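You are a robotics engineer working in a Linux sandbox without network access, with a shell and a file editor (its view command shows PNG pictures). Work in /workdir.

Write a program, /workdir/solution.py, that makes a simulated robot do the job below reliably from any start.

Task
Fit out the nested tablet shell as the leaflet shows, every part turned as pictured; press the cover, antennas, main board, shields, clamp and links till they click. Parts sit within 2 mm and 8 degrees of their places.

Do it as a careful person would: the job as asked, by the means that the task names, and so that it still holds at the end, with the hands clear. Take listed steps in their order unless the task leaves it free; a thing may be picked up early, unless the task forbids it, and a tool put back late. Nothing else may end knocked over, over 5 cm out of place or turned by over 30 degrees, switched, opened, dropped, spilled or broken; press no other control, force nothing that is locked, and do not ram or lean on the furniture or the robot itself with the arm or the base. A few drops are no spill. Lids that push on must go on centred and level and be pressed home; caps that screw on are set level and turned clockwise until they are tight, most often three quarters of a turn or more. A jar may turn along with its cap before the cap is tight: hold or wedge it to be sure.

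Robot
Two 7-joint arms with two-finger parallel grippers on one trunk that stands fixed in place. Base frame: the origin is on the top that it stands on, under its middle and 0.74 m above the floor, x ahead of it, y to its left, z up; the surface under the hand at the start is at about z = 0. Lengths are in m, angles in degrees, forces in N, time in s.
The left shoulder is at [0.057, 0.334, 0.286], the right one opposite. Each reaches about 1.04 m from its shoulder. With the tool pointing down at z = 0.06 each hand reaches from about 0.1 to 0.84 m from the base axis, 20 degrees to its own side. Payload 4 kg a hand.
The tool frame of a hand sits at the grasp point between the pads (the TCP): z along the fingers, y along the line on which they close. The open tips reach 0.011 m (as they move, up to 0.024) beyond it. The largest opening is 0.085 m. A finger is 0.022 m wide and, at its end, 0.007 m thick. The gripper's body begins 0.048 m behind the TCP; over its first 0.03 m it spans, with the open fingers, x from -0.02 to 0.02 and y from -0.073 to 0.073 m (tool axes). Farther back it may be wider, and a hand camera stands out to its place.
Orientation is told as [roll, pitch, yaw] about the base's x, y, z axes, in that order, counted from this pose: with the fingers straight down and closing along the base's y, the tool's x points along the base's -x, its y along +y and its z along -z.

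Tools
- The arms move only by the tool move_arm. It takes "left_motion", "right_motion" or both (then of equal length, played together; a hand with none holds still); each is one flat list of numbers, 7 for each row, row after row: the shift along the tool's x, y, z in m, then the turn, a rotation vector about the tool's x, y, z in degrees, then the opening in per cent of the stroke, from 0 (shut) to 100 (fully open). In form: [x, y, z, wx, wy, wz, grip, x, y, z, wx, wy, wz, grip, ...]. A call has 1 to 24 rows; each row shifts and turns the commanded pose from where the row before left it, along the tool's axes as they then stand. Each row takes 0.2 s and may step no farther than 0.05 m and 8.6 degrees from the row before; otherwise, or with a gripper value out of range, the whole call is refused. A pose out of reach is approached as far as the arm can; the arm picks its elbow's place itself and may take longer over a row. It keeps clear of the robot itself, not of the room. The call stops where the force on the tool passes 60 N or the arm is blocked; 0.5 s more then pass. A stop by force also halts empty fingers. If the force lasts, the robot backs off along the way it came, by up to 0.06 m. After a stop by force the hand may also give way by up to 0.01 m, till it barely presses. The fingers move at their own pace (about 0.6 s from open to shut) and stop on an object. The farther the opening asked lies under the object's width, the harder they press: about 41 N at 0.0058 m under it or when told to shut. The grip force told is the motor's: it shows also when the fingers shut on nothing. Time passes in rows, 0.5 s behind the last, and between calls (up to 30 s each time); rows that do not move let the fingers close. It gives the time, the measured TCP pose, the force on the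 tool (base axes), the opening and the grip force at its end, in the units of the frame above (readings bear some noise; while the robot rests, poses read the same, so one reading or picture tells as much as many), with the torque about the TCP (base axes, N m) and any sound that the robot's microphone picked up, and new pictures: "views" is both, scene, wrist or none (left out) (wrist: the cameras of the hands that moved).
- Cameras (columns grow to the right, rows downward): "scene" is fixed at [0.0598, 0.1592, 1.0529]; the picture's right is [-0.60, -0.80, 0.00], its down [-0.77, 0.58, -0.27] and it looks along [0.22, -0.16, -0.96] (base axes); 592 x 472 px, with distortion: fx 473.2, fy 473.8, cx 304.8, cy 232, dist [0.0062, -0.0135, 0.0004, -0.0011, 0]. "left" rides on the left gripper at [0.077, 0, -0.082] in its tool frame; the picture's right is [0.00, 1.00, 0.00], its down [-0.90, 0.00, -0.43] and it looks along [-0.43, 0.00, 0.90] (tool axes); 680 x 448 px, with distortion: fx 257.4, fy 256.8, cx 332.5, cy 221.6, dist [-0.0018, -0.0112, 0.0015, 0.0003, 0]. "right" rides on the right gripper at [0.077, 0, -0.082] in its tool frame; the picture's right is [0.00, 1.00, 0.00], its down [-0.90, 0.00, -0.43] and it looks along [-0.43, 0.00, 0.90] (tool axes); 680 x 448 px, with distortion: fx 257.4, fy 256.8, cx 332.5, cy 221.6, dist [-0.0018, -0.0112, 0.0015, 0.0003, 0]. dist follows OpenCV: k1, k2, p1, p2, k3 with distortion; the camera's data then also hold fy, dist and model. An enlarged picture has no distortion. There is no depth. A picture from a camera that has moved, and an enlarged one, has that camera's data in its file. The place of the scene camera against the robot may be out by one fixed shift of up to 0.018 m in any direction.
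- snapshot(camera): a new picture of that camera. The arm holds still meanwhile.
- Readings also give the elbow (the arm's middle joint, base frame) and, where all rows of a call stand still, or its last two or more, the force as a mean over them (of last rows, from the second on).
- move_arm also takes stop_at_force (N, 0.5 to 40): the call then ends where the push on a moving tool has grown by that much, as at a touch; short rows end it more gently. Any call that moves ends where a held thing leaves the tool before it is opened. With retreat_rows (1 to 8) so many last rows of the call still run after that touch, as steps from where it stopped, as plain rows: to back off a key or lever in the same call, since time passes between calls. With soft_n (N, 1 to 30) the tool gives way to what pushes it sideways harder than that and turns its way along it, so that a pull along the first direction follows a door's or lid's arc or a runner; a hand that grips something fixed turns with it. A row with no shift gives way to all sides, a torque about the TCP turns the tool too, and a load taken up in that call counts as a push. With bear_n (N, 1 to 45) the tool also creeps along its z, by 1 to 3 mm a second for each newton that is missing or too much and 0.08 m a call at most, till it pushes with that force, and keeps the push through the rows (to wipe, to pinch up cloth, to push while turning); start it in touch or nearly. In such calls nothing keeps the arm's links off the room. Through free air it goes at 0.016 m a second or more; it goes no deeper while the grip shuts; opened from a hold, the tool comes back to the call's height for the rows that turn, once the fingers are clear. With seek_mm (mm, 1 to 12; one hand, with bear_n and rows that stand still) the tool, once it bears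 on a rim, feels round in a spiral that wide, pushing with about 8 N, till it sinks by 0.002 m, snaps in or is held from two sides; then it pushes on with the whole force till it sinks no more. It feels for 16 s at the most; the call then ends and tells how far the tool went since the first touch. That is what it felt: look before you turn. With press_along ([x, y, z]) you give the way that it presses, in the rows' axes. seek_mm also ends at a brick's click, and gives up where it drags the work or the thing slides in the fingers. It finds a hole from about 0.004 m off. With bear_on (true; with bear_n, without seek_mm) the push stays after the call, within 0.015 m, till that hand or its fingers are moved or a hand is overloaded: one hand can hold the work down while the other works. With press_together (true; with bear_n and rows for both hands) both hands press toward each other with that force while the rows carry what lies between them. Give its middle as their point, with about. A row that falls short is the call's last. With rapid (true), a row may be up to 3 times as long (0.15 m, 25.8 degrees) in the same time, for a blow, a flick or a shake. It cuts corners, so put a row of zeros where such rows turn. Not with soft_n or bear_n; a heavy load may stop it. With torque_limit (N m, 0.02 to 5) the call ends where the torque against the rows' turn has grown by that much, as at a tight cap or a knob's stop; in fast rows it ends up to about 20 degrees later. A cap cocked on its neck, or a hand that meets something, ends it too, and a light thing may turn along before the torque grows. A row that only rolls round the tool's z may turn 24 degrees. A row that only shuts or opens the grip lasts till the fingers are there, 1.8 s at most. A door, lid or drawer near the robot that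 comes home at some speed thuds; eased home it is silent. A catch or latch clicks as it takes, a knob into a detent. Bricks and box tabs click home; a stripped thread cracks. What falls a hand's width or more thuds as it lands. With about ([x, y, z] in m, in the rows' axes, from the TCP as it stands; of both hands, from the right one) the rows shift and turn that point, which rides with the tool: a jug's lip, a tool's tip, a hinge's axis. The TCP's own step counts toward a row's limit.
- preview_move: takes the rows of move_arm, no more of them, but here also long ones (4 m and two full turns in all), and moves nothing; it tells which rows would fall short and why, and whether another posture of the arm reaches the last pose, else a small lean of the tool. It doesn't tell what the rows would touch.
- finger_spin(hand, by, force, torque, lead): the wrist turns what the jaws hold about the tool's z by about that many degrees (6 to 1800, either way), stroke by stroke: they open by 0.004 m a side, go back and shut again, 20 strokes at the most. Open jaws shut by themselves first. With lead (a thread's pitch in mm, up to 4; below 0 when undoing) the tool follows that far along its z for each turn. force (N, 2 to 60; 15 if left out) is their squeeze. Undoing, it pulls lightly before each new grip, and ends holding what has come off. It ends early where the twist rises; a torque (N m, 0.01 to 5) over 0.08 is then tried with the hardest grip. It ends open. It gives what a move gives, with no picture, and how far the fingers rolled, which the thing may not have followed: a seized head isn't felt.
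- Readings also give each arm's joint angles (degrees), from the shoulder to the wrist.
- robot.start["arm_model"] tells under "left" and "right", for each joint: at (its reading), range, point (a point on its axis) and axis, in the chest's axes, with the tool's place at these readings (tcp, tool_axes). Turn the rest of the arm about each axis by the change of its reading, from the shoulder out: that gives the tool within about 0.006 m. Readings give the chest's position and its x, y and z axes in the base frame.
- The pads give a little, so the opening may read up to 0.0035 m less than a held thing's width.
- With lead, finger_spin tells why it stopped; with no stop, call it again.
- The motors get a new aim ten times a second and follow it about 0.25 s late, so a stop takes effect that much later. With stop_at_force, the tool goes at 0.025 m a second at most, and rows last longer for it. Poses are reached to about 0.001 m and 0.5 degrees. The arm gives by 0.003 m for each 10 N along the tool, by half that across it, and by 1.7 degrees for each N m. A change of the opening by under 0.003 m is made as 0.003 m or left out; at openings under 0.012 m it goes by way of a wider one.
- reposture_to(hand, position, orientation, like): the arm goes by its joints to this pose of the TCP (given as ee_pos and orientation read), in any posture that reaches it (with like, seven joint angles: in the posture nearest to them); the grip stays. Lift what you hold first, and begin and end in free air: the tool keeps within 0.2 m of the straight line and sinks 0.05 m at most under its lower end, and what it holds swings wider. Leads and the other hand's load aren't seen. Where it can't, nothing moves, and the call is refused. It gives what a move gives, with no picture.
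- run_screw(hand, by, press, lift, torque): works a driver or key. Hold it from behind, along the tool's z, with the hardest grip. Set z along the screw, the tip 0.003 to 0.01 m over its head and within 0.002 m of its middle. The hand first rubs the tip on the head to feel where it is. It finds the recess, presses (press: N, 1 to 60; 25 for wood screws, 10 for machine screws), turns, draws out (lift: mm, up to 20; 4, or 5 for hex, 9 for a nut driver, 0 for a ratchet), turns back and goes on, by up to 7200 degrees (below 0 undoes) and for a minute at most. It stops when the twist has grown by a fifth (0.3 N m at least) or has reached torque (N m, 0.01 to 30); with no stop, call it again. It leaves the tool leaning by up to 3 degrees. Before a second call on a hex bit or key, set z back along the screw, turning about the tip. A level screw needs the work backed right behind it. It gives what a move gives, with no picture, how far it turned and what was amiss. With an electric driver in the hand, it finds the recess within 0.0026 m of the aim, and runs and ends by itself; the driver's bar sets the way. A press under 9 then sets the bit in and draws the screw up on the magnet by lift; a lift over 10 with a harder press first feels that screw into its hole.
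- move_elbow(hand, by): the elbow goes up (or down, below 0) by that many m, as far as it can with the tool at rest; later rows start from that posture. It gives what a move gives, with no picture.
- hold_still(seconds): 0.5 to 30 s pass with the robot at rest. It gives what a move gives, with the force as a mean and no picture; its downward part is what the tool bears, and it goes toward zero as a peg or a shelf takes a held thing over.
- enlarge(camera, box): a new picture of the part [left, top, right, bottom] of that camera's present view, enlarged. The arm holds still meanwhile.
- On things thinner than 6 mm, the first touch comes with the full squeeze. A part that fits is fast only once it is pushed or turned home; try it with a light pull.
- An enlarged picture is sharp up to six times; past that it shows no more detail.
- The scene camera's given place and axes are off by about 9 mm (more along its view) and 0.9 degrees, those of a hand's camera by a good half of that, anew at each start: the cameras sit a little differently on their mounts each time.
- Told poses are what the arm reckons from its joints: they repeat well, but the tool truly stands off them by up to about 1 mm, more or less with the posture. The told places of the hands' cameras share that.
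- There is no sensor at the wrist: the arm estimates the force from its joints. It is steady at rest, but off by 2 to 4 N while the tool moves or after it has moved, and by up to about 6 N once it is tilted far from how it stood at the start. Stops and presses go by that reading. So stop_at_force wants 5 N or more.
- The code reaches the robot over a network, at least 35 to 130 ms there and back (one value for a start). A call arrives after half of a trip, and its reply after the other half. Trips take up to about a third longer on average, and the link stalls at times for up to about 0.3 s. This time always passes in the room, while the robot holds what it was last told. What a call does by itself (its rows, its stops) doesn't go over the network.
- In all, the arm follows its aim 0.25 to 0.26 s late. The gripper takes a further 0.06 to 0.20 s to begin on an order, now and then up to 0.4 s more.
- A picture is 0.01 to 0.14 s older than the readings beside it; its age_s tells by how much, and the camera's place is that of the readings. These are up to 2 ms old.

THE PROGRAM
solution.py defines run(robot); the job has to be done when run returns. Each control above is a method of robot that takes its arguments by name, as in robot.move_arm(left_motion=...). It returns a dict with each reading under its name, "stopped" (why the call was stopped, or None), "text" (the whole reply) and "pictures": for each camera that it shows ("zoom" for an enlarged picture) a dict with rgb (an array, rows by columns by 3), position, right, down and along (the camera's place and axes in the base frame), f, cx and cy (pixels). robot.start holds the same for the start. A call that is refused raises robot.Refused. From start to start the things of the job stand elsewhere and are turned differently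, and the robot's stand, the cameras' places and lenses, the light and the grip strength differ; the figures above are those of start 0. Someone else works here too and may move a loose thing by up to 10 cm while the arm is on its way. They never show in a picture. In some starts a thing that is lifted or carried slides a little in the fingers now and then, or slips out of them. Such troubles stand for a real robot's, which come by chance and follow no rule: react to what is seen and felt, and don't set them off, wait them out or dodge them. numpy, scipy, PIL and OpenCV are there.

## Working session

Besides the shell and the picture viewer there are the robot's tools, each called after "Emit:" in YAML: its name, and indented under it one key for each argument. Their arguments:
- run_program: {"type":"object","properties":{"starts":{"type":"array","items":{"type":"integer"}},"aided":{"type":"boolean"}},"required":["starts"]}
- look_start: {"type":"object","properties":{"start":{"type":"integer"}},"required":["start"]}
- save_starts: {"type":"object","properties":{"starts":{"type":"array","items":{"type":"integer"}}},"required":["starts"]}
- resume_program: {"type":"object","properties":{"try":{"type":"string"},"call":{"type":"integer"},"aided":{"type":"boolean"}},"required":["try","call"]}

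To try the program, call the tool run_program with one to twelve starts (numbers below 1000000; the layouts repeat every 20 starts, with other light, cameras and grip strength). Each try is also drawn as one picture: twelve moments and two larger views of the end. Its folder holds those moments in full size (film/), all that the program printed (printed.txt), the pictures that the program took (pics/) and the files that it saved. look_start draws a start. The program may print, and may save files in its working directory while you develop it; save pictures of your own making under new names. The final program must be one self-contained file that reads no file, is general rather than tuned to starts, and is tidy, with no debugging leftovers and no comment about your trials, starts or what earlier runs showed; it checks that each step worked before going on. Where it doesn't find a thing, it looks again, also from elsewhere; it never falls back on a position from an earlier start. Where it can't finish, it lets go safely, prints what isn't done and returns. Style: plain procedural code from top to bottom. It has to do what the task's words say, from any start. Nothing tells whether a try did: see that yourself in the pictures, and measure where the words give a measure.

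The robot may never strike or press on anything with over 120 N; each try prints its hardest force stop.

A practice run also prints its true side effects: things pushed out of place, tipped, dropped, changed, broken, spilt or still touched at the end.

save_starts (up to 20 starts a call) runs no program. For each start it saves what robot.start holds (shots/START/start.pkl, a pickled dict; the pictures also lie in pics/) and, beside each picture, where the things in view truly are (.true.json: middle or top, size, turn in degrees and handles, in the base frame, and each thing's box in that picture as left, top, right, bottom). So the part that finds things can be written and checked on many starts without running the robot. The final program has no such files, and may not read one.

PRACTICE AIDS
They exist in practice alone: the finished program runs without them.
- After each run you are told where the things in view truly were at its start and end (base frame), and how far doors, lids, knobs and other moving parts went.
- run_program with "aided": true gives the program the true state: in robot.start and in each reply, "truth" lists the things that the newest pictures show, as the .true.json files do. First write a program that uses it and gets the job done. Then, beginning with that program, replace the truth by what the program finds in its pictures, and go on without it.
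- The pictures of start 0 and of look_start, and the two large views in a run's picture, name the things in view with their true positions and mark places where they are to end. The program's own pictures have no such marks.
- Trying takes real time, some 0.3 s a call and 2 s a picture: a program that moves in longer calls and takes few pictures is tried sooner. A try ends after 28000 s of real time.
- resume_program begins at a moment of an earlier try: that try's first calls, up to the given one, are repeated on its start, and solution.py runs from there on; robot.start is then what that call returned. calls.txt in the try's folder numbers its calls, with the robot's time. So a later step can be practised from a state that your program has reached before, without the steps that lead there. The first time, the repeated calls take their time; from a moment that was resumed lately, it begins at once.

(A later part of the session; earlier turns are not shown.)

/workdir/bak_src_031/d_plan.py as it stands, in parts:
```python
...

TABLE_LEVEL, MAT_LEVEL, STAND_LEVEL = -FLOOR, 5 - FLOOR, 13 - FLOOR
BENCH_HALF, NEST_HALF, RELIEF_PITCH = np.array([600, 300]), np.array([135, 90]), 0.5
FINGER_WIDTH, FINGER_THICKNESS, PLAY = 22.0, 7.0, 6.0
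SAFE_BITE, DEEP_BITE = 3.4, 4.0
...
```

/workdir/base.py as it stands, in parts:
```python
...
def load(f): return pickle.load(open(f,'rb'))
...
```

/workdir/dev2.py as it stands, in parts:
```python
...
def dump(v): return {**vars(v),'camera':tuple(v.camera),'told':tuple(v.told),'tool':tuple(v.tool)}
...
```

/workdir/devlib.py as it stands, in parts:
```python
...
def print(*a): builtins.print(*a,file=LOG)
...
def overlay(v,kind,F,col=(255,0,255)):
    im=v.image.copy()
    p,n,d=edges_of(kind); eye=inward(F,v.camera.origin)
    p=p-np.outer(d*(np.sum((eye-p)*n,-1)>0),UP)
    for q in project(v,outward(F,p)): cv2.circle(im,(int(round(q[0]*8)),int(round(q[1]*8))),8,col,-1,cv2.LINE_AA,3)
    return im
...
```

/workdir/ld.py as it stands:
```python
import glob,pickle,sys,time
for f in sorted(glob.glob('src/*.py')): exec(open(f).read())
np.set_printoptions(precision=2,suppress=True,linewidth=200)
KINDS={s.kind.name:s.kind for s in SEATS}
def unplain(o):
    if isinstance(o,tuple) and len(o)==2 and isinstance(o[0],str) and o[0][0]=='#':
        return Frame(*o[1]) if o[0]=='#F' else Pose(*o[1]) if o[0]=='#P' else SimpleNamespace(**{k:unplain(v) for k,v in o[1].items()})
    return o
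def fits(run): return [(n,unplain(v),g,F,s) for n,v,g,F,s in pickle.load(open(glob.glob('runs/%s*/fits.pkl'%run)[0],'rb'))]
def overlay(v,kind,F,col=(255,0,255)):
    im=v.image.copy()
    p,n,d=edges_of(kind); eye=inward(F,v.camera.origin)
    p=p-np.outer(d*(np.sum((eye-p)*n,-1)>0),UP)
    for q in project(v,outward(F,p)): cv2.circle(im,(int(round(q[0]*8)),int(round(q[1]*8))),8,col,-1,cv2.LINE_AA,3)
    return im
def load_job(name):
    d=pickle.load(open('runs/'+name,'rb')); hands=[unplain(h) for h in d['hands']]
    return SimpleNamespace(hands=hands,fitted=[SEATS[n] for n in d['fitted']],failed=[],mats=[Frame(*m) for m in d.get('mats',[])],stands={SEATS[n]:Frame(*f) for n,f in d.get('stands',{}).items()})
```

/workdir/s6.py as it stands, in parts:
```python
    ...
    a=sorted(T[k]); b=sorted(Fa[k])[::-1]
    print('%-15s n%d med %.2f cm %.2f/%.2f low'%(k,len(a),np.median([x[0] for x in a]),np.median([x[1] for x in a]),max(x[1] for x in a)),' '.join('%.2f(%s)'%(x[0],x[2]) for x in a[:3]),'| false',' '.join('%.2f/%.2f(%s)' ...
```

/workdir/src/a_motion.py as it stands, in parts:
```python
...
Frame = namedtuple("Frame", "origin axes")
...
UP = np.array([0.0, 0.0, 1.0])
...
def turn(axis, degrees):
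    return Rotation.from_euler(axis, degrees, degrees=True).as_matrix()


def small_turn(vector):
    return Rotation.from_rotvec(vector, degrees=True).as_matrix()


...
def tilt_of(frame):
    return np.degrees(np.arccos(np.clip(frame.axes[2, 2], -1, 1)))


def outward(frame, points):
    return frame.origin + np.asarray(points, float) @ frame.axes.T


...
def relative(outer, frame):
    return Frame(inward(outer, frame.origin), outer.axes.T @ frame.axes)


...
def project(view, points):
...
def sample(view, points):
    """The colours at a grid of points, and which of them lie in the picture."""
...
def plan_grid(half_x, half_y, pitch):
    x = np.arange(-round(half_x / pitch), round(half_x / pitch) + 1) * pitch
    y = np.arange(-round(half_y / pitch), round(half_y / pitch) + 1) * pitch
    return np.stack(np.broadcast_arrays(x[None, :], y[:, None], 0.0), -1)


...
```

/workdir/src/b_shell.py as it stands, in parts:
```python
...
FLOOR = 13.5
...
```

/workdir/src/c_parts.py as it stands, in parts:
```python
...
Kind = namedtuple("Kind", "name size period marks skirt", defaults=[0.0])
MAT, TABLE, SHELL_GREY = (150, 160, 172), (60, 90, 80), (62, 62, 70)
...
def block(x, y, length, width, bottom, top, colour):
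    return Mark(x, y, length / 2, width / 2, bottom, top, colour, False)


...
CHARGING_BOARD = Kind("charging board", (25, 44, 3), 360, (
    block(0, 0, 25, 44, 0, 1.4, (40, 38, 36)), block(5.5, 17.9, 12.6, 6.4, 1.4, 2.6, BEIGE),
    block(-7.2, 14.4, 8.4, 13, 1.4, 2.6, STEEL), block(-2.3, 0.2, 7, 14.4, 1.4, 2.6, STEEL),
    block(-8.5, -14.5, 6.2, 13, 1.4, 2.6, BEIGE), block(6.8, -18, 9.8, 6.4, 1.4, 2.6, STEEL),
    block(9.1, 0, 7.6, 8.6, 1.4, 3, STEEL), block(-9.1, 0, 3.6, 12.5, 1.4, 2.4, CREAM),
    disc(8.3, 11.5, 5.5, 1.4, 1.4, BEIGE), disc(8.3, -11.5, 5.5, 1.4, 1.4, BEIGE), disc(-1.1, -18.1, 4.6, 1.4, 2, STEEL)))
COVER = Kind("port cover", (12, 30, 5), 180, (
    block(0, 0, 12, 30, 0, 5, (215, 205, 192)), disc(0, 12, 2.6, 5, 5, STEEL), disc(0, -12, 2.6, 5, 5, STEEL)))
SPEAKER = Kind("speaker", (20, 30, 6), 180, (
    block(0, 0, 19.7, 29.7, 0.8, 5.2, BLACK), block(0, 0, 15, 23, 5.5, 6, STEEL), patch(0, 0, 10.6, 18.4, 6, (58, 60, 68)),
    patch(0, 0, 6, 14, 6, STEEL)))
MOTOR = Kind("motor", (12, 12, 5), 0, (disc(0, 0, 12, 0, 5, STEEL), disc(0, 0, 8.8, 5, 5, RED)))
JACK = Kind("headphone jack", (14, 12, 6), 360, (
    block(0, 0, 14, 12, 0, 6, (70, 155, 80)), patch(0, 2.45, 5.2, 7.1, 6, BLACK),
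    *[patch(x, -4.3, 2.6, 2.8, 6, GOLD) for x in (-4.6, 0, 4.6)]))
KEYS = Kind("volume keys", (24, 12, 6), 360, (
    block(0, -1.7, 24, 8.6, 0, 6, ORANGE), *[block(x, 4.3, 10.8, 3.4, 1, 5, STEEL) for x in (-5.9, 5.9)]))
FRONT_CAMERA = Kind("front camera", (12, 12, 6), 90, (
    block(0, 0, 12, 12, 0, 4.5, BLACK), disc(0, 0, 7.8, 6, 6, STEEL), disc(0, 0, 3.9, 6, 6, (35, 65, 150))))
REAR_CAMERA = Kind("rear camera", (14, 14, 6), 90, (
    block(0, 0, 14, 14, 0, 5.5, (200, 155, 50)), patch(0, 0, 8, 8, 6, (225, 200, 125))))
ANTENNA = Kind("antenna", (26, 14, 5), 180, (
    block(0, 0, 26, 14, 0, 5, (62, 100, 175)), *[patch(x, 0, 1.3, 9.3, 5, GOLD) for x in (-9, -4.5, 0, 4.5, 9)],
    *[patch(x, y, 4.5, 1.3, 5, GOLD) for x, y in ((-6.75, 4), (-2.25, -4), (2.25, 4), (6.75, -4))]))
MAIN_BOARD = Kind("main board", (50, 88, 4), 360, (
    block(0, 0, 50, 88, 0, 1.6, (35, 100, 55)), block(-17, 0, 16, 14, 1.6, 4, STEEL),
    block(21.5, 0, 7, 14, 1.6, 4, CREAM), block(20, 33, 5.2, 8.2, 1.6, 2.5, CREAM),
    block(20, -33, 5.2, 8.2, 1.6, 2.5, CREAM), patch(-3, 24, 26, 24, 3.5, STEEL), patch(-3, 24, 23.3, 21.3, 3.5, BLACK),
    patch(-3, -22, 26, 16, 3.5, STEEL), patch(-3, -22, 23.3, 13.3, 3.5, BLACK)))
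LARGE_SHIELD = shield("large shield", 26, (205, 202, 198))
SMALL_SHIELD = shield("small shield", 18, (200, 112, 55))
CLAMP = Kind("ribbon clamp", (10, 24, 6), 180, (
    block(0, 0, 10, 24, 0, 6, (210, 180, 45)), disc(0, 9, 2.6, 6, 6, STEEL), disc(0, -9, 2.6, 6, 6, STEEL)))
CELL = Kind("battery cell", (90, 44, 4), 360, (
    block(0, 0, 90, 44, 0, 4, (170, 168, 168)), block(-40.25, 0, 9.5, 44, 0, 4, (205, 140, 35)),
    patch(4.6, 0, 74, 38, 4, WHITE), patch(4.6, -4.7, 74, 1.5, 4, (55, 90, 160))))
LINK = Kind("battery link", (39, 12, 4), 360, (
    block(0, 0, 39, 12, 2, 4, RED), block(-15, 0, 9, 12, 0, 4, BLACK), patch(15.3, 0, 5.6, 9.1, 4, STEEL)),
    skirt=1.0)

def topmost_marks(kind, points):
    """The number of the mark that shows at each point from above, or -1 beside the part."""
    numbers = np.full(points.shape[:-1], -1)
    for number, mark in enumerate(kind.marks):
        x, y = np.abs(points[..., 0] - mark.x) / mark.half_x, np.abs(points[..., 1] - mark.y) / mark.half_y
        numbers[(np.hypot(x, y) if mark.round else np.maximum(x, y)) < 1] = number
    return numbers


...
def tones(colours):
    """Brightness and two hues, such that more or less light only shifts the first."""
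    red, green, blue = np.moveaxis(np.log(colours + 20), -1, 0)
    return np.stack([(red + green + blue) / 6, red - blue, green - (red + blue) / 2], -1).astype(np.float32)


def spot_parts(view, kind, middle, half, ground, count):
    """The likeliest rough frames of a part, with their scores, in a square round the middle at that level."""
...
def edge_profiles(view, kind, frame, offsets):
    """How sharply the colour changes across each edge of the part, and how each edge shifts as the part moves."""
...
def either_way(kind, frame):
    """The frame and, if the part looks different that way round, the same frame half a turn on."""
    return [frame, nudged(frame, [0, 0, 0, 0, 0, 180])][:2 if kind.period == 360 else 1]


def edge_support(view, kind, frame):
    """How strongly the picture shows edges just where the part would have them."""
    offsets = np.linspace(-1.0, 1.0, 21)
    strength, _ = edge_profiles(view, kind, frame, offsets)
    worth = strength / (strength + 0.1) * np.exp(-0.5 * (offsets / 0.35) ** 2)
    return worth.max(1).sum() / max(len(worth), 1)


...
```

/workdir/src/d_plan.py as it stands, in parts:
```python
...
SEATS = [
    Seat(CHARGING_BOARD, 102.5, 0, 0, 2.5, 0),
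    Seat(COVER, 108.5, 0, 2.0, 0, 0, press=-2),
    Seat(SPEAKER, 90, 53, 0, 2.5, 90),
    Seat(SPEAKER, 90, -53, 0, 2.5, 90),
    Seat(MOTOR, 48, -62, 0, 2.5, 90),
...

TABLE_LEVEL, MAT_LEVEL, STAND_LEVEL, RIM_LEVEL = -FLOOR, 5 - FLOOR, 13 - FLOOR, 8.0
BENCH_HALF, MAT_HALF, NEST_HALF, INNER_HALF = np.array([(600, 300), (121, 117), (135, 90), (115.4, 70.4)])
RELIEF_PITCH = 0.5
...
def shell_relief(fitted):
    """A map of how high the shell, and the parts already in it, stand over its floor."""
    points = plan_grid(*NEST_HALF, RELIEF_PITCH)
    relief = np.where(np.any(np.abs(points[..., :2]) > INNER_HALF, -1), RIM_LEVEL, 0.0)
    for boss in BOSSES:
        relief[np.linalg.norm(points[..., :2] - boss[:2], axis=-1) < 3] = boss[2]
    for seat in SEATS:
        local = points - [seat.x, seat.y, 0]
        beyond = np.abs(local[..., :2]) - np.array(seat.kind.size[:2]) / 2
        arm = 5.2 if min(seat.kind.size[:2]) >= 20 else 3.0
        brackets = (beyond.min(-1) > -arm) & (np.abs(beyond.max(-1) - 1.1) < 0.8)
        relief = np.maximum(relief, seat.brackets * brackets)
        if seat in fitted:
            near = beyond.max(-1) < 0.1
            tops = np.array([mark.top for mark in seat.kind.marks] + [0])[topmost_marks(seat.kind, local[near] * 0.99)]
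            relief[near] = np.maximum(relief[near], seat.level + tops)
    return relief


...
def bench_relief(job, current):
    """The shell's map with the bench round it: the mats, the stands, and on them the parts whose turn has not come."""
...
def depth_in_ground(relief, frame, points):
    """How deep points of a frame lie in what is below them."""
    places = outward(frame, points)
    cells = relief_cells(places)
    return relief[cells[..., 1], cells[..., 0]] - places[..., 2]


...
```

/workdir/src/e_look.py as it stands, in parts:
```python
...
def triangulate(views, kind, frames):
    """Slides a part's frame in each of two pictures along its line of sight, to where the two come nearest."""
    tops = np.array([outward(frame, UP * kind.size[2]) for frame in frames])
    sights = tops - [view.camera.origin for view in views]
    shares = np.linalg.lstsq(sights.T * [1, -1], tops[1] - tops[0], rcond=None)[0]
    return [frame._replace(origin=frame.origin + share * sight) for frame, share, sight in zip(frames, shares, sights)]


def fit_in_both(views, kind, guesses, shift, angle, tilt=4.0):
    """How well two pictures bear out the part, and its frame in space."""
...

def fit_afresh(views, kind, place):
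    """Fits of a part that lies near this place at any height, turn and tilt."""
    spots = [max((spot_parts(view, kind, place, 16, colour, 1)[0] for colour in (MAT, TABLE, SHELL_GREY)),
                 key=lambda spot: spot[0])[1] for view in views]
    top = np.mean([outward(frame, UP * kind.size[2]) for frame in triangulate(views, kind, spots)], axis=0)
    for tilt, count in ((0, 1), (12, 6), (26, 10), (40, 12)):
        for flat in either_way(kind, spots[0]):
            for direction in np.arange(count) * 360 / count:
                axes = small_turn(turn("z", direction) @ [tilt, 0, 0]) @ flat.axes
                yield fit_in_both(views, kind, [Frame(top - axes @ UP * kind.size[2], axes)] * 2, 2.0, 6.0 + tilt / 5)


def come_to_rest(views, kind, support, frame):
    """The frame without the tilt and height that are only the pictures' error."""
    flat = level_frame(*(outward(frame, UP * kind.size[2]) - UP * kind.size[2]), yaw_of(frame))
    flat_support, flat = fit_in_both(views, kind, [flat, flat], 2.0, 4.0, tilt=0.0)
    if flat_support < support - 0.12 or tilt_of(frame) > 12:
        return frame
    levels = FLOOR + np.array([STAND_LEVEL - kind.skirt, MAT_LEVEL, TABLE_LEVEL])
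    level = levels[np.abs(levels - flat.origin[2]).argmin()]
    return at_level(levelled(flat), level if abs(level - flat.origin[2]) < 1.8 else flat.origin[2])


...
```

View /workdir/v/t.png

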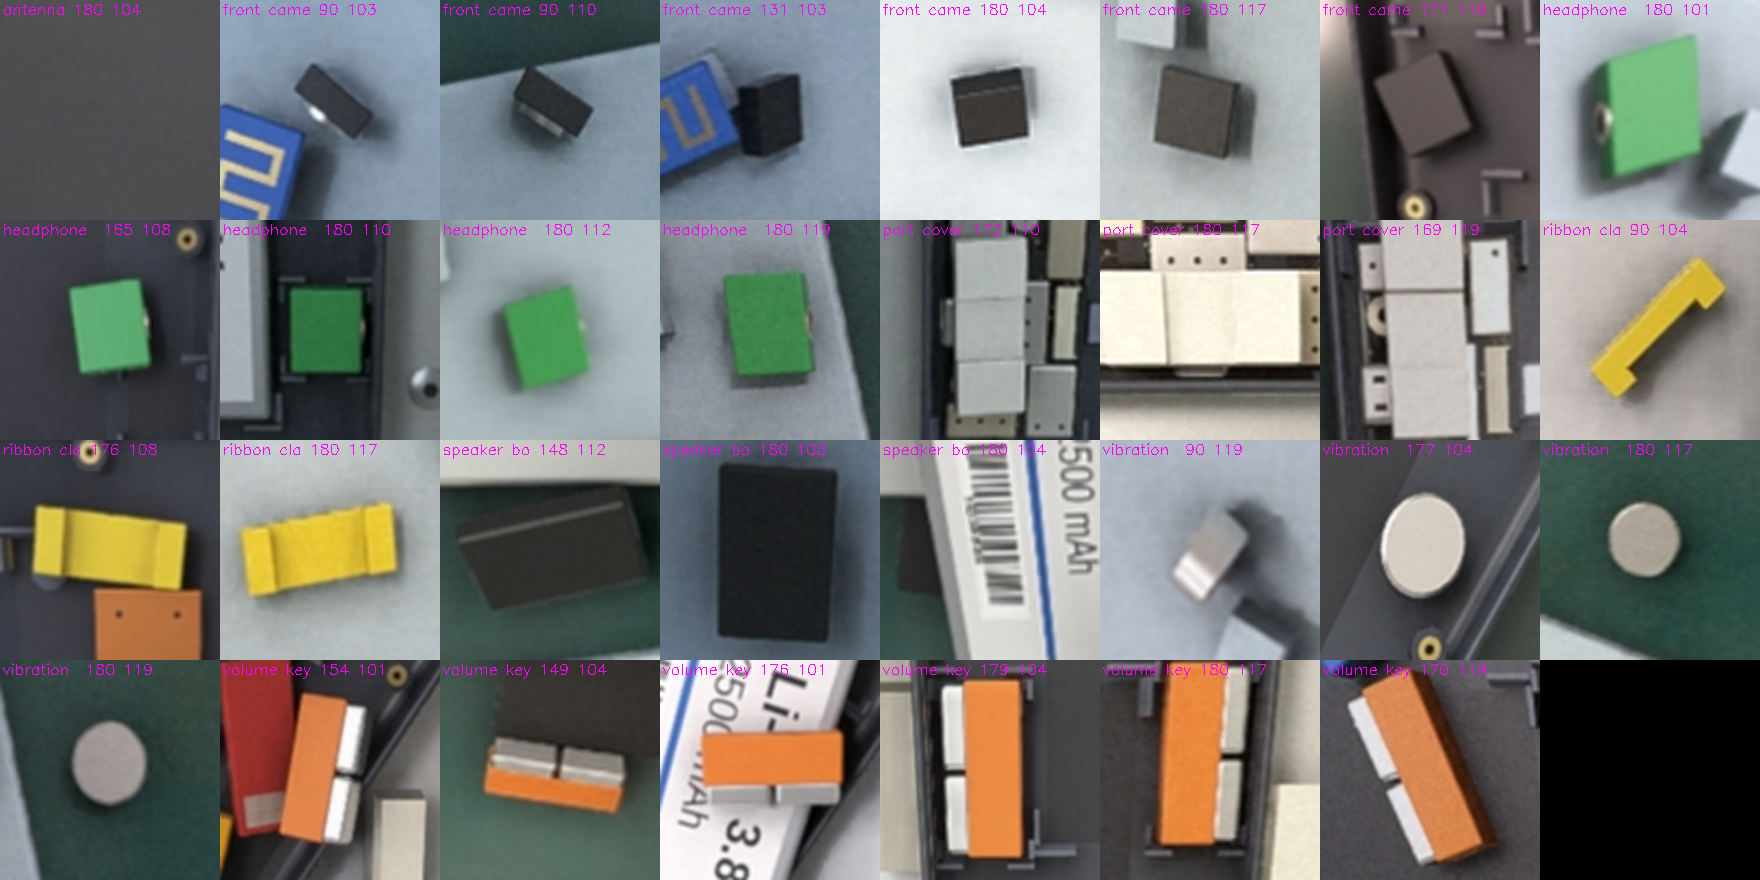

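```bash
cd /workdir && python3 - <<'EOF'
import re
def sub(f,a,b):
    s=open(f).read(); assert s.count(a)==1,(f,a,s.count(a)); open(f,'w').write(s.replace(a,b))
# nest in relief
sub('src/d_plan.py','(600, 300), (121, 117), (135, 90), (115.4, 70.4)','(600, 300), (121, 117), (133, 88), (115.4, 70.4)')
sub('src/d_plan.py','''TABLE_LEVEL, MAT_LEVEL, STAND_LEVEL, RIM_LEVEL = -FLOOR, 5 - FLOOR, 13 - FLOOR, 8.0
''','''TABLE_LEVEL, MAT_LEVEL, STAND_LEVEL = -FLOOR, 5 - FLOOR, 13 - FLOOR
PLATE_LEVEL, STOP_LEVEL, RIM_LEVEL = -2.0, 5.0, 8.0
''')
sub('src/d_plan.py','''    """A map of how high the shell, and the parts already in it, stand over its floor."""
    points = plan_grid(*NEST_HALF, RELIEF_PITCH)
    relief = np.where(np.any(np.abs(points[..., :2]) > INNER_HALF, -1), RIM_LEVEL, 0.0)
''','''    """A map of how high the nest with its stops, the shell and the parts already in it stand over the shell's floor."""
    points = plan_grid(*NEST_HALF, RELIEF_PITCH)
    spread = np.abs(points[..., :2])
    outside, at_stops = (spread - INNER_HALF).max(-1), (spread.min(-1) < 13) | np.all(spread > [91, 46], -1)
    relief = np.select([outside <= 0, outside < 3.5, at_stops & (outside < 12)], [0.0, RIM_LEVEL, STOP_LEVEL], PLATE_LEVEL)
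''')
sub('src/c_parts.py','''def topmost_marks(kind, points):''','''def postures(kind):
    """A part as it looks upright and, if it is small enough to tumble, upside down and on its side.
    Lying so, it is a plain block, with its long side along y."""
    (short, long), height, body = sorted(kind.size[:2]), kind.size[2], kind.marks[0]
    thickness = body.top - body.bottom
    found = [kind]
    if short <= 20 and height >= 4:
        underside = block(0, 0, short, long, 0, height, body.colour)._replace(round=body.round)
        found.append(Kind(kind.name, (short, long, height), min(kind.period, 180), (underside,)))
    if short <= 20 and thickness >= 4:
        found.append(Kind(kind.name, (thickness, long, short), 180, (block(0, 0, thickness, long, 0, short, body.colour),)))
    return found


def topmost_marks(kind, points):''')
EOF
cat > ds.py <<'EOF'
# labelled exam records of a run
from ld import *
import re
KN={'kitted charging board':CHARGING_BOARD,'vibration motor':MOTOR,'headphone jack':JACK,'volume key block':KEYS,'rear camera':REAR_CAMERA,'front camera':FRONT_CAMERA,'battery cell':CELL,'speaker box':SPEAKER,'port cover':COVER,'ribbon clamp':CLAMP,'main board':MAIN_BOARD,'large shield':LARGE_SHIELD,'small shield':SMALL_SHIELD,'antenna':ANTENNA,'battery link':LINK}
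def exams(run):
    for f in sorted(glob.glob('runs/%s*/log.txt'%run)):
        d=f[:-7]
        for blk in open(f).read().split('===== ')[1:]:
            n=int(blk.split()[0]); blk=blk.split('RECHECK')[0]
            for m in re.finditer(r'exam#(\d+) \w sup (-?[\d.]+|-inf)',blk): yield d,n,int(m.group(1)),float(m.group(2))
def load_exam(d,n,k):
    r=pickle.load(open(d+'rec%03d.pkl'%k,'rb')); views=[unplain(v) for v in r['views']]; guess=Frame(*r['guess']); shell=Frame(*r['shell'])
    T=[(np.array(t['centre'])*1000,t) for t in r['truth']]
    T=[(np.linalg.norm((c-guess.origin)[:2]),c,t) for c,t in T]
    t=min(T,key=lambda x:x[0],default=None)
    return SimpleNamespace(views=views,guess=guess,shell=shell,F=Frame(*r['F']),true=t,kind=SEATS[n].kind,seat=SEATS[n])
@lru_cache(maxsize=4)
def state(d,n):
    job=load_job(d[5:]+'j%02d.pkl'%n); return job,bench_relief(job,SEATS[n])
EOF
cat > s19.py <<'EOF'
from ds import *
import collections
rows=collections.defaultdict(list)
for d,n,k,s in exams('034'):
    if len(postures(SEATS[n].kind))==1 or s<0.6: continue
    e=load_exam(d,n,k); kind=e.kind
    if e.true is None: lab='none'
    else:
        off=np.linalg.norm(e.true[1]-outward(e.F,UP*kind.size[2]/2)); lab='far' if off>6 else 'up' if e.true[2]['tilt']<50 else 'flip'
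    det=[edge_support(v,kind._replace(marks=kind.marks[1:]),e.F) for v in e.views]
    rows[kind.name,lab].append((max(det),np.mean(det),s,d[-4:-1],k))
for key in sorted(rows):
    r=sorted(rows[key]); r=r if key[1] in('up','none') else r[::-1]
    print(key,len(r),' '.join('%.2f/%.2f(s%.2f %s#%d)'%x for x in r[:3]),'med %.2f'%np.median([x[0] for x in r]))
EOF
time python3 s19.py
```

```text
('antenna', 'far') 26 0.91/0.89(s1.00 112#57) 0.90/0.88(s1.00 104#63) 0.89/0.86(s1.00 112#55) med 0.87
('antenna', 'up') 31 0.70/0.70(s1.00 103#73) 0.82/0.81(s1.00 110#59) 0.83/0.80(s1.00 103#65) med 0.87
('battery link', 'none') 73 0.54/0.53(s0.61 110#104) 0.56/0.56(s0.85 101#169) 0.68/0.67(s0.99 104#150) med 0.82
('front camera', 'up') 13 0.87/0.86(s0.99 101#50) 0.90/0.90(s1.00 119#43) 0.91/0.91(s1.00 119#46) med 0.93
('headphone jack', 'up') 16 0.82/0.82(s0.97 117#45) 0.82/0.80(s0.93 119#35) 0.83/0.82(s0.93 104#37) med 0.86
('motor', 'far') 3 0.47/0.33(s0.68 119#33) 0.39/0.29(s0.69 119#31) 0.38/0.29(s0.68 119#32) med 0.39
('motor', 'flip') 8 0.48/0.48(s0.71 117#28) 0.47/0.45(s0.72 117#33) 0.46/0.38(s0.74 117#36) med 0.46
('motor', 'up') 17 0.78/0.78(s0.97 110#30) 0.87/0.86(s0.94 110#27) 0.88/0.86(s1.00 101#35) med 0.90
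('port cover', 'far') 6 0.45/0.43(s0.61 119#10) 0.44/0.42(s0.78 119#15) 0.33/0.33(s0.75 119#11) med 0.33
('port cover', 'flip') 8 0.20/0.18(s0.66 119#9) 0.19/0.19(s0.88 119#6) 0.18/0.17(s0.85 117#8) med 0.17
('port cover', 'up') 19 0.60/0.56(s0.94 101#7) 0.70/0.63(s1.00 108#4) 0.70/0.69(s0.99 108#6) med 0.76
('rear camera', 'up') 26 0.74/0.71(s0.86 104#53) 0.79/0.78(s0.99 112#42) 0.82/0.76(s0.98 108#43) med 0.84
('ribbon clamp', 'up') 23 0.80/0.79(s0.89 101#121) 0.80/0.79(s0.96 101#127) 0.81/0.80(s0.97 101#125) med 0.84
('speaker', 'far') 1 0.49/0.49(s0.88 103#24) med 0.49
('speaker', 'flip') 3 0.39/0.34(s0.73 103#25) 0.34/0.32(s0.75 103#28) 0.30/0.29(s0.69 103#31) med 0.34
('speaker', 'up') 45 0.78/0.77(s1.00 119#19) 0.84/0.83(s0.98 110#16) 0.86/0.85(s1.00 119#25) med 0.93
('volume keys', 'flip') 7 0.89/0.83(s0.91 104#48) 0.88/0.85(s0.97 117#57) 0.87/0.85(s1.00 117#55) med 0.87
('volume keys', 'up') 17 0.63/0.59(s0.94 117#49) 0.65/0.64(s0.93 101#41) 0.70/0.66(s0.97 110#37) med 0.82
real	0m1.874s
user	0m1.319s
sys	0m0.323s
```

```bash
cd /workdir && grep -n "def postures" -A14 src/c_parts.py | head -20 && python3 - <<'EOF'
def sub(f,a,b):
    s=open(f).read(); assert s.count(a)==1,(f,a,s.count(a)); open(f,'w').write(s.replace(a,b))
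s=open('src/e_look.py').read()
a=s.index('def fit_afresh'); b=s.index('def come_to_rest')
s=s[:a]+'''def fits_near(views, kind, guess):
    """Fits of a part: first as it is thought to lie, then anywhere near there at any height, turn and tilt."""
    yield fit_in_both(views, kind, [guess, guess], 5.0, 9.0)
    spots = [max((spot_parts(view, kind, guess.origin, 16, colour, 1)[0] for colour in (MAT, TABLE, SHELL_GREY)),
                 key=lambda spot: spot[0])[1] for view in views]
    top = np.mean([outward(frame, UP * kind.size[2]) for frame in triangulate(views, kind, spots)], axis=0)
    for tilt, count in ((0, 1), (12, 6), (26, 10), (40, 12)):
        for flat, direction in product(either_way(kind, spots[0]), np.arange(count) * 360 / count):
            axes = small_turn(turn("z", direction) @ [tilt, 0, 0]) @ flat.axes
            support, frame = fit_in_both(views, kind, [Frame(top - axes @ UP * kind.size[2], axes)] * 2, 2.0, 6.0 + tilt / 5)
            yield support, frame
            if support > 0.45:
                yield fit_in_both(views, kind, [frame, frame], 2.0, 3.0)


def implausibility(kind, frame, relief):
    """What speaks against a part at this frame of the shell: it would be sunk into something, or hang in the air."""
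    depths = depth_in_ground(relief, frame, plan_grid(kind.size[0] / 2 - 1, kind.size[1] / 2 - 1, 1.0))
    return 0.15 * max(np.percentile(depths, 80) - kind.skirt - 1.5, 0) + 0.04 * max(-depths.max() - 3, 0)


def recognise(views, shapes, guess, shell, relief):
    """Which of a part's postures two pictures show near the guess, and its frame there.
    The outline alone is no proof that a part is upright, and a plain block is easily seen where there is none."""
    best = (0.67, None, None, None)
    for shape in shapes:
        details = shape._replace(marks=shape.marks[1:])
        for support, frame in fits_near(views, shape, guess):
            doubt = implausibility(shape, relative(shell, frame), relief)
            if details.marks:
                doubt = doubt * (support < 0.85) + 2 * max(0.6 - max(edge_support(view, details, frame) for view in views), 0)
            else:
                doubt += 0.08
            best = max(best, (support - doubt, support, shape, frame), key=lambda fit: fit[0])
            if best[0] > 0.85:
                return best
    return best


'''+s[b:]
open('src/e_look.py','w').write(s)
EOF
cat > s20.py <<'EOF'
# recognise offline on recorded exams: s20.py RUN PART NPARTS
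from ds import *
cv2.setNumThreads(1)
run,part,parts=sys.argv[1],int(sys.argv[2]),int(sys.argv[3]); out=[]
only=set(sys.argv[4:])
for i,(d,n,k,s) in enumerate(exams(run)):
    if (i//20)%parts!=part or n==0: continue
    if only and '%s#%d'%(d[-4:-1],k) not in only: continue
    e=load_exam(d,n,k); job,relief=state(d,n); t=time.time(); shapes=postures(e.kind)
    score,support,shape,F=recognise(e.views,shapes,e.guess,e.shell,relief)
    row=dict(d=d,n=n,k=k,old=s,score=score,support=support,posture=shapes.index(shape) if shape else -1,F=F and tuple(F),t=time.time()-t,true=e.true,
             off=None if e.true is None or F is None else np.linalg.norm(e.true[1]-outward(F,UP*shape.size[2]/2)),P=F and tuple(relative(e.shell,F)))
    out.append(row)
pickle.dump(out,open('v/rec_%s_%d.pkl'%(run,part),'wb'))
EOF
(export OMP_NUM_THREADS=1 OPENBLAS_NUM_THREADS=1; time (python3 s20.py 034 0 2 & python3 s20.py 034 1 2; wait))
```

```text
73:def postures(kind):
74-    """A part as it looks upright and, if it is small enough to tumble, upside down and on its side.
75-    Lying so, it is a plain block, with its long side along y."""
76-    (short, long), height, body = sorted(kind.size[:2]), kind.size[2], kind.marks[0]
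77-    thickness = body.top - body.bottom
78-    found = [kind]
79-    if short <= 20 and height >= 4:
80-        underside = block(0, 0, short, long, 0, height, body.colour)._replace(round=body.round)
81-        found.append(Kind(kind.name, (short, long, height), min(kind.period, 180), (underside,)))
82-    if short <= 20 and thickness >= 4:
83-        found.append(Kind(kind.name, (thickness, long, short), 180, (block(0, 0, thickness, long, 0, short, body.colour),)))
84-    return found
85-
86-
87-def topmost_marks(kind, points):
Still running in the background as job /tmp/bash_jobs.1000/d200b1f529b2 (pid 9738).
```

```bash
cd /workdir && cat /tmp/bash_jobs.1000/d200b1f529b2/stderr; cat > s21.py <<'EOF'
from ds import *
import collections
R=[r for f in glob.glob('v/rec_%s_*.pkl'%sys.argv[1]) for r in pickle.load(open(f,'rb'))]
C=collections.defaultdict(list)
for r in sorted(R,key=lambda r:(r['d'],r['k'])):
    t=r['true']; kind=SEATS[r['n']].kind
    near=t is not None and t[0]<14
    tl=t[2]['tilt'] if near else None
    lab='link' if kind is LINK else 'absent' if not near else 'up' if tl<50 else 'side' if tl<125 else 'down'
    got=['up','down','side','-'][r['posture']]
    if r['posture']>=0 and kind is not LINK and (r['off'] is None or r['off']>3.5): got+='?'
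    C[lab,got].append(r)
for key in sorted(C):
    L=C[key]; print(key,len(L),'t %.1f'%np.mean([r['t'] for r in L]),'old ok',sum(r['old']>=0.67 for r in L))
    if key[0]!=key[1] and key not in(('absent','-'),('link','up'),('link','-')):
        print('    ',' '.join('%s/%d#%d(%.2f,%.2f,o%.2f%s)'%(r['d'][-4:-1],r['n'],r['k'],r['score'],r['support'] or 0,r['old'],'' if r['off'] is None else ' d%.0f'%r['off']) for r in L[:26]))
EOF
python3 s21.py 034
```

```text
real	20m31.659s
user	37m53.310s
sys	0m2.648s
('absent', '-') 92 t 10.3 old ok 9
('absent', 'down') 1 t 5.6 old ok 0
     104/10#73(0.92,1.00,o-0.35 d1)
('absent', 'down?') 10 t 9.0 old ok 3
     101/10#67(0.87,0.95,o-0.59 d172) 101/10#68(0.91,0.99,o-0.36 d172) 101/10#69(0.87,0.95,o-0.41 d172) 101/10#71(0.89,0.97,o0.14 d172) 103/3#24(0.91,0.99,o0.88 d115) 104/2#14(0.75,0.83,o0.47 d106) 104/3#27(0.78,0.86,o0.52 d11) 117/10#79(0.89,0.97,o-0.04 d185) 119/1#11(0.72,0.80,o0.75 d37) 119/1#15(0.68,0.84,o0.78 d105)
('absent', 'side?') 11 t 10.6 old ok 1
     104/2#15(0.86,0.94,o0.45 d235) 104/3#26(0.69,0.77,o0.48 d108) 108/5#31(0.73,0.81,o0.49 d93) 112/3#22(0.68,0.76,o0.20 d29) 117/14#107(0.87,0.95,o0.06 d456) 117/14#108(0.83,0.95,o0.06 d461) 117/14#110(0.86,0.94,o0.22 d578) 119/1#10(0.75,0.83,o0.61 d101) 119/1#13(0.76,0.84,o0.75 d78) 119/1#14(0.75,0.96,o0.62 d80) 119/5#37(0.73,0.81,o0.18 d207)
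('absent', 'up?') 30 t 1.0 old ok 30
     101/9#58(0.99,0.99,o0.99 d62) 101/10#65(0.97,0.97,o0.97 d233) 103/9#59(0.98,0.98,o0.98 d63) 103/9#62(1.00,1.00,o1.00 d272) 104/9#61(1.00,1.00,o1.00 d63) 104/9#63(1.00,1.00,o1.00 d107) 104/9#66(1.00,1.00,o1.00 d271) 104/9#69(1.00,1.00,o1.00 d205) 104/10#75(0.99,0.99,o0.99 d132) 104/10#76(1.00,1.00,o1.00 d132) 104/10#79(1.00,1.00,o1.00 d104) 104/10#80(1.00,1.00,o1.00 d104) 104/10#81(1.00,1.00,o1.00 d104) 104/10#82(1.00,1.00,o1.00 d105) 104/12#93(0.68,0.69,o0.74 d155) 104/13#109(0.73,0.73,o0.72 d58) 104/13#110(0.69,0.69,o0.75 d55) 104/13#112(0.69,0.69,o0.69 d58) 108/9#47(1.00,1.00,o1.00 d62) 108/9#50(1.00,1.00,o1.00 d174) 110/9#50(0.99,0.99,o0.99 d61) 110/9#52(0.99,0.99,o0.99 d28) 110/9#55(1.00,1.00,o1.00 d239) 110/9#58(1.00,1.00,o1.00 d179) 112/10#55(1.00,1.00,o1.00 d265) 112/10#57(1.00,1.00,o1.00 d156)
('down', 'down') 31 t 5.7 old ok 19
('down', 'down?') 1 t 16.5 old ok 1
     103/3#25(0.73,0.81,o0.73 d4)
('down', 'side?') 1 t 9.6 old ok 0
     119/1#9(0.89,0.97,o0.66 d4)
('down', 'up') 7 t 0.3 old ok 7
     104/6#45(0.87,0.87,o0.80 d1) 104/6#48(0.91,0.91,o0.91 d0) 117/6#53(0.99,0.99,o0.99 d2) 117/6#55(1.00,1.00,o1.00 d2) 117/6#57(0.97,0.97,o0.97 d1) 117/6#60(0.92,0.92,o0.92 d1) 117/6#63(0.96,0.96,o0.96 d1)
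('link', '-') 4 t 10.5 old ok 0
('link', 'down') 4 t 9.2 old ok 0
     110/18#104(0.73,0.84,o0.61) 112/18#100(0.83,0.91,o0.43) 112/18#101(0.89,0.97,o0.43) 112/18#102(0.86,0.94,o0.42)
('link', 'up') 72 t 1.3 old ok 72
('side', 'down?') 1 t 6.6 old ok 0
     110/7#43(0.72,0.80,o0.36 d4)
('up', '-') 7 t 14.6 old ok 2
     101/15#135(0.67,0.00,o0.78) 101/16#153(0.67,0.00,o0.53) 104/11#83(0.67,0.00,o0.55) 104/11#84(0.67,0.00,o0.54) 104/15#120(0.67,0.00,o0.52) 108/16#111(0.67,0.00,o0.58) 112/15#87(0.67,0.00,o0.79)
('up', 'up') 337 t 1.7 old ok 335
('up', 'up?') 1 t 0.3 old ok 1
     103/16#103(0.87,0.87,o0.87 d4)
```

```bash
cd /workdir && cat > s22.py <<'EOF'
from ds import *
R={'%s#%d'%(r['d'][-4:-1],r['k']):r for f in glob.glob('v/rec_%s_*.pkl'%sys.argv[1]) for r in pickle.load(open(f,'rb'))}
ims=[]
for key in sys.argv[2:]:
    r=R[key]; e=load_exam(r['d'],r['n'],r['k']); shape=postures(e.kind)[max(r['posture'],0)]; F=Frame(*r['F']) if r['F'] else e.F
    pair=[]
    for v in e.views:
        c=outward(F,UP*shape.size[2]/2); px=project(v,c); rad=int((max(shape.size)/2+10)*v.focal[0]/np.linalg.norm(c-v.camera.origin))
        pair.append(cv2.resize(cv2.getRectSubPix(overlay(v,shape,F),(2*rad,2*rad),tuple(map(float,px))),(190,190),interpolation=cv2.INTER_AREA))
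    im=np.hstack(pair); P=relative(e.shell,F)
    cv2.putText(im,'%s %s p%d %.2f z%.0f t%.0f'%(key,e.kind.name[:7],r['posture'],r['score'],P.origin[2],tilt_of(P)),(2,14),0,0.5,(255,255,0),1,cv2.LINE_AA); ims.append(im)
ims+=[ims[0]*0]*(-len(ims)%5)
cv2.imwrite('v/t.png',np.vstack([np.hstack(ims[i:i+5]) for i in range(0,len(ims),5)])[...,::-1])
EOF
python3 s22.py 034 101#67 103#24 104#14 104#27 117#79 119#11 119#15 104#15 104#26 108#31 112#22 117#107 117#110 119#10 119#13 119#14 119#37 119#9 110#104 112#101 110#43 101#135 112#87 104#83 108#111
```

```text
(no output)
```

View /workdir/v/t.png

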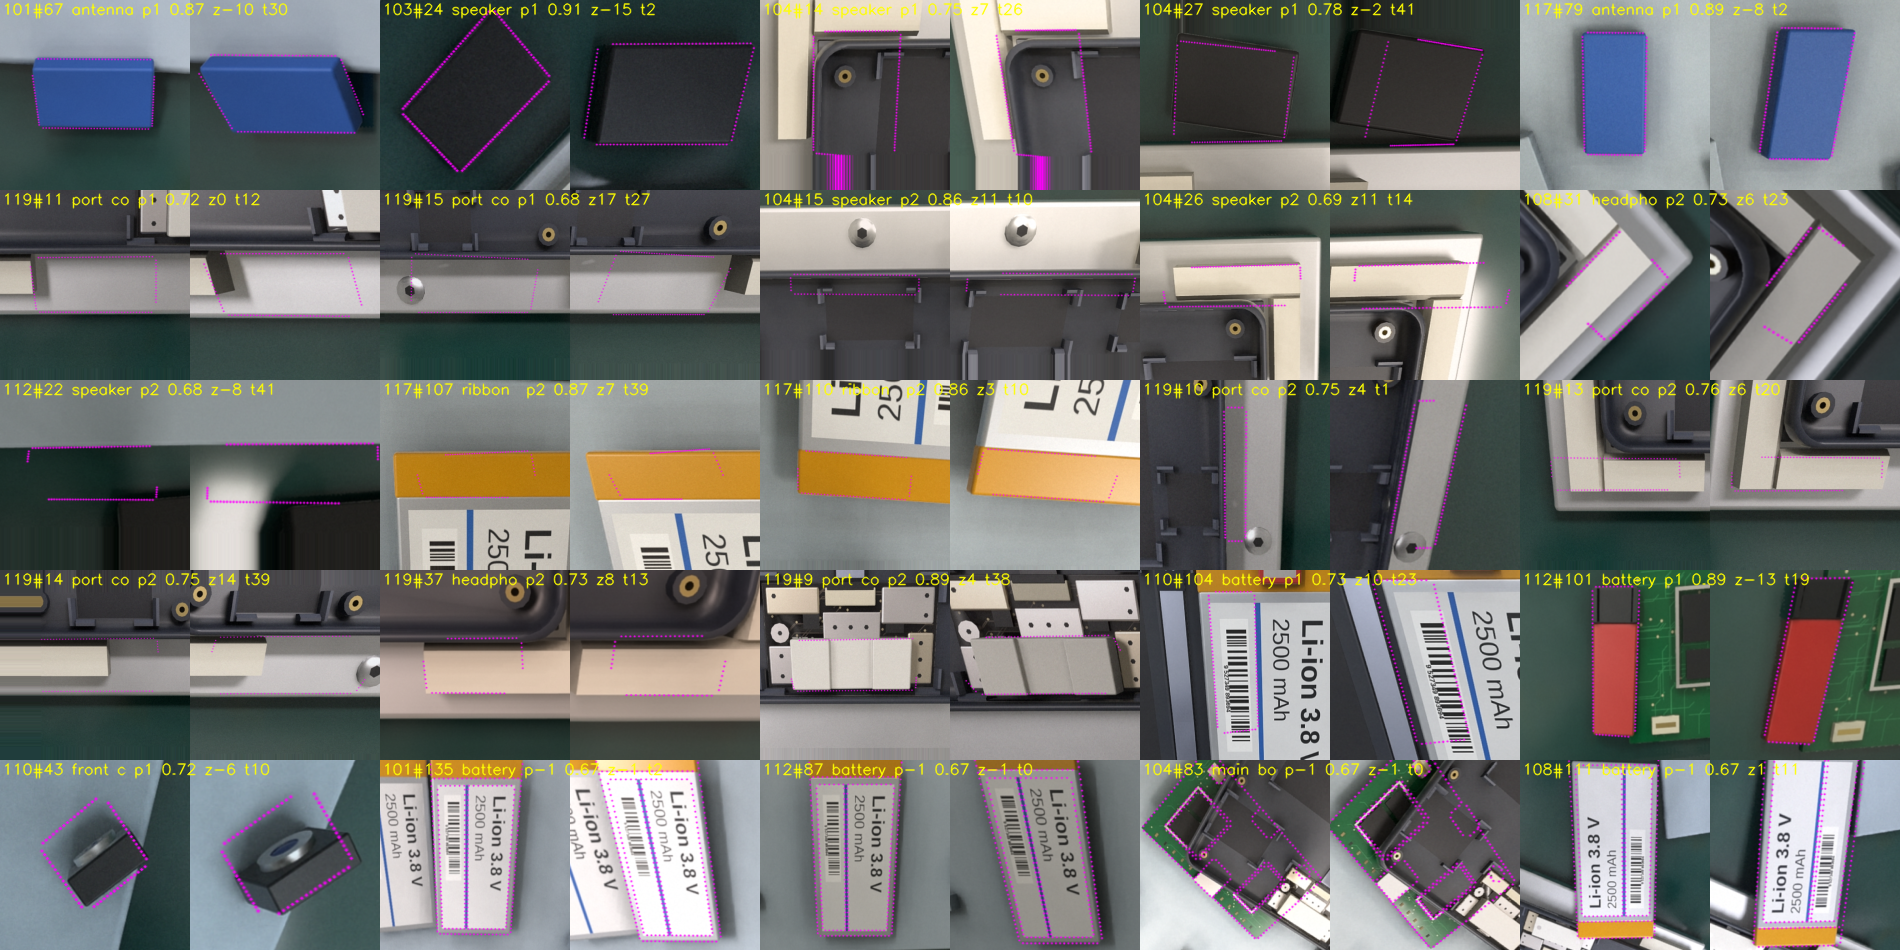

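```bash
cd /workdir && cat > s23.py <<'EOF'
from ds import *
R=[r for f in glob.glob('v/rec_034_*.pkl') for r in pickle.load(open(f,'rb'))]
def weakest(view,kind,frame):
    offsets=np.linspace(-1,1,21); strength,rates=edge_profiles(view,kind,frame,offsets)
    worth=(strength/(strength+0.1)*np.exp(-0.5*(offsets/0.35)**2)).max(1)
    sides=rates[:,:2]@np.array([[1,-1,0,0],[0,0,1,-1]])>0.7
    return np.min(worth@sides/np.maximum(sides.sum(0),1))
def spread(view,kind,frame):
    pts=plan_grid(kind.size[0]/2-1.2,kind.size[1]/2-1.2,0.5)+UP*kind.size[2]; pts=pts[topmost_marks(kind,pts*1.15)>=0][None]
    c,ins=sample(view,outward(frame,pts)); T=tones(c[0]); m=np.median(T,0)
    lit=np.minimum(np.geomspace(0.4,2.2,20)[:,None]*kind.marks[0].colour,255)
    return np.linalg.norm(T-m,axis=-1).mean(),np.linalg.norm(m-tones(lit),axis=-1).min()
rows=[]
for r in R:
    if r['posture']<1: continue
    e=load_exam(r['d'],r['n'],r['k']); shape=postures(e.kind)[r['posture']]; F=Frame(*r['F'])
    w=[weakest(v,shape,F) for v in e.views]; s=np.array([spread(v,shape,F) for v in e.views])
    rows.append((min(w),'%s#%d %-8s p%d sc %.2f weak %.2f %.2f spread %.2f col %.2f %s'%(r['d'][-4:-1],r['k'],e.kind.name[:8],r['posture'],r['score'],*sorted(w),s[:,0].mean(),s[:,1].min(),'TRUE' if r['off'] is not None and r['off']<3.5 else '')))
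for _,l in sorted(rows): print(l)
print([('%s/%d#%d'%(r['d'][-4:-1],r['n'],r['k']),r['old']) for r in R if r['posture']<0 and r['old']>=0.67])
EOF
python3 s23.py
```

```text
119#14 port cov p2 sc 0.75 weak 0.00 0.25 spread 0.05 col 0.06 
104#26 speaker  p2 sc 0.69 weak 0.07 0.19 spread 0.18 col 0.15 
119#37 headphon p2 sc 0.73 weak 0.08 0.15 spread 0.01 col 0.52 
108#31 headphon p2 sc 0.73 weak 0.09 0.09 spread 0.03 col 0.42 
119#13 port cov p2 sc 0.76 weak 0.16 0.17 spread 0.03 col 0.01 
119#11 port cov p1 sc 0.72 weak 0.16 0.20 spread 0.06 col 0.08 
119#15 port cov p1 sc 0.68 weak 0.20 0.24 spread 0.05 col 0.08 
117#110 ribbon c p2 sc 0.86 weak 0.21 0.36 spread 0.07 col 0.36 
112#22 speaker  p2 sc 0.68 weak 0.21 0.28 spread 0.08 col 0.18 
117#108 ribbon c p2 sc 0.83 weak 0.23 0.33 spread 0.05 col 0.26 
104#27 speaker  p1 sc 0.78 weak 0.23 0.43 spread 0.03 col 0.04 
104#15 speaker  p2 sc 0.86 weak 0.23 0.45 spread 0.08 col 0.01 
119#10 port cov p2 sc 0.75 weak 0.23 0.26 spread 0.02 col 0.05 
104#14 speaker  p1 sc 0.75 weak 0.26 0.52 spread 0.09 col 0.05 
110#43 front ca p1 sc 0.72 weak 0.26 0.38 spread 0.13 col 0.13 
117#107 ribbon c p2 sc 0.87 weak 0.26 0.41 spread 0.04 col 0.24 
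103#25 speaker  p1 sc 0.73 weak 0.26 0.32 spread 0.03 col 0.12 
117#30 motor    p1 sc 0.89 weak 0.42 0.76 spread 0.01 col 0.10 TRUE
110#104 battery  p1 sc 0.73 weak 0.47 0.57 spread 0.17 col 0.84 
103#28 speaker  p1 sc 0.70 weak 0.52 0.86 spread 0.02 col 0.12 TRUE
119#9 port cov p2 sc 0.89 weak 0.52 0.76 spread 0.02 col 0.03 
117#33 motor    p1 sc 0.89 weak 0.53 0.90 spread 0.02 col 0.02 TRUE
119#31 motor    p1 sc 0.87 weak 0.56 0.84 spread 0.01 col 0.02 TRUE
119#33 motor    p1 sc 0.88 weak 0.56 0.86 spread 0.01 col 0.02 TRUE
119#34 motor    p1 sc 0.88 weak 0.57 0.84 spread 0.01 col 0.02 TRUE
117#36 motor    p1 sc 0.86 weak 0.57 0.90 spread 0.02 col 0.09 TRUE
117#31 motor    p1 sc 0.90 weak 0.58 0.88 spread 0.01 col 0.03 TRUE
103#24 speaker  p1 sc 0.91 weak 0.58 0.62 spread 0.04 col 0.11 
117#35 motor    p1 sc 0.92 weak 0.58 0.89 spread 0.01 col 0.09 TRUE
117#28 motor    p1 sc 0.85 weak 0.61 0.90 spread 0.01 col 0.08 TRUE
117#32 motor    p1 sc 0.86 weak 0.61 0.68 spread 0.02 col 0.11 TRUE
112#33 headphon p1 sc 0.84 weak 0.62 0.74 spread 0.02 col 0.04 TRUE
119#32 motor    p1 sc 0.92 weak 0.62 0.87 spread 0.01 col 0.03 TRUE
101#69 antenna  p1 sc 0.87 weak 0.63 0.69 spread 0.02 col 0.04 
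117#79 antenna  p1 sc 0.89 weak 0.63 0.78 spread 0.02 col 0.08 
117#6 port cov p1 sc 0.89 weak 0.64 0.74 spread 0.02 col 0.03 TRUE
117#39 motor    p1 sc 0.89 weak 0.65 0.84 spread 0.03 col 0.06 TRUE
101#40 headphon p1 sc 0.89 weak 0.65 0.71 spread 0.01 col 0.07 TRUE
117#12 port cov p1 sc 0.86 weak 0.67 0.84 spread 0.01 col 0.01 TRUE
112#102 battery  p1 sc 0.86 weak 0.68 0.78 spread 0.18 col 0.20 
119#38 headphon p1 sc 0.90 weak 0.68 0.72 spread 0.02 col 0.06 TRUE
103#31 speaker  p1 sc 0.82 weak 0.71 0.73 spread 0.02 col 0.13 TRUE
117#8 port cov p1 sc 0.92 weak 0.71 0.82 spread 0.02 col 0.03 TRUE
112#100 battery  p1 sc 0.83 weak 0.71 0.74 spread 0.21 col 0.08 
101#67 antenna  p1 sc 0.87 weak 0.72 0.75 spread 0.02 col 0.07 
110#35 headphon p1 sc 0.91 weak 0.73 0.87 spread 0.01 col 0.08 TRUE
110#6 port cov p1 sc 0.85 weak 0.73 0.74 spread 0.02 col 0.12 TRUE
112#101 battery  p1 sc 0.89 weak 0.73 0.74 spread 0.21 col 0.07 
101#71 antenna  p1 sc 0.89 weak 0.73 0.85 spread 0.02 col 0.06 
104#74 antenna  p1 sc 0.92 weak 0.74 0.83 spread 0.02 col 0.05 TRUE
108#30 headphon p1 sc 0.88 weak 0.74 0.77 spread 0.03 col 0.13 TRUE
101#68 antenna  p1 sc 0.91 weak 0.74 0.83 spread 0.02 col 0.07 
117#105 ribbon c p1 sc 0.85 weak 0.76 0.76 spread 0.06 col 0.05 TRUE
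117#106 ribbon c p1 sc 0.92 weak 0.76 0.83 spread 0.06 col 0.06 TRUE
117#11 port cov p1 sc 0.82 weak 0.76 0.82 spread 0.02 col 0.04 TRUE
110#9 port cov p1 sc 0.92 weak 0.77 0.82 spread 0.01 col 0.12 TRUE
119#6 port cov p1 sc 0.92 weak 0.79 0.82 spread 0.03 col 0.03 TRUE
104#73 antenna  p1 sc 0.92 weak 0.82 0.85 spread 0.02 col 0.03 TRUE
104#72 antenna  p1 sc 0.92 weak 0.85 0.86 spread 0.02 col 0.04 TRUE
108#92 ribbon c p1 sc 0.79 weak 0.87 0.88 spread 0.07 col 0.18 TRUE
[('101/15#135', 0.78), ('103/12#80', 0.8), ('103/12#82', 0.68), ('104/12#91', 0.69), ('104/12#96', 0.74), ('104/12#98', 0.67), ('112/15#87', 0.79), ('101/12#99', 0.71), ('101/12#102', 0.75), ('101/12#105', 0.73), ('119/1#12', 0.75)]
```

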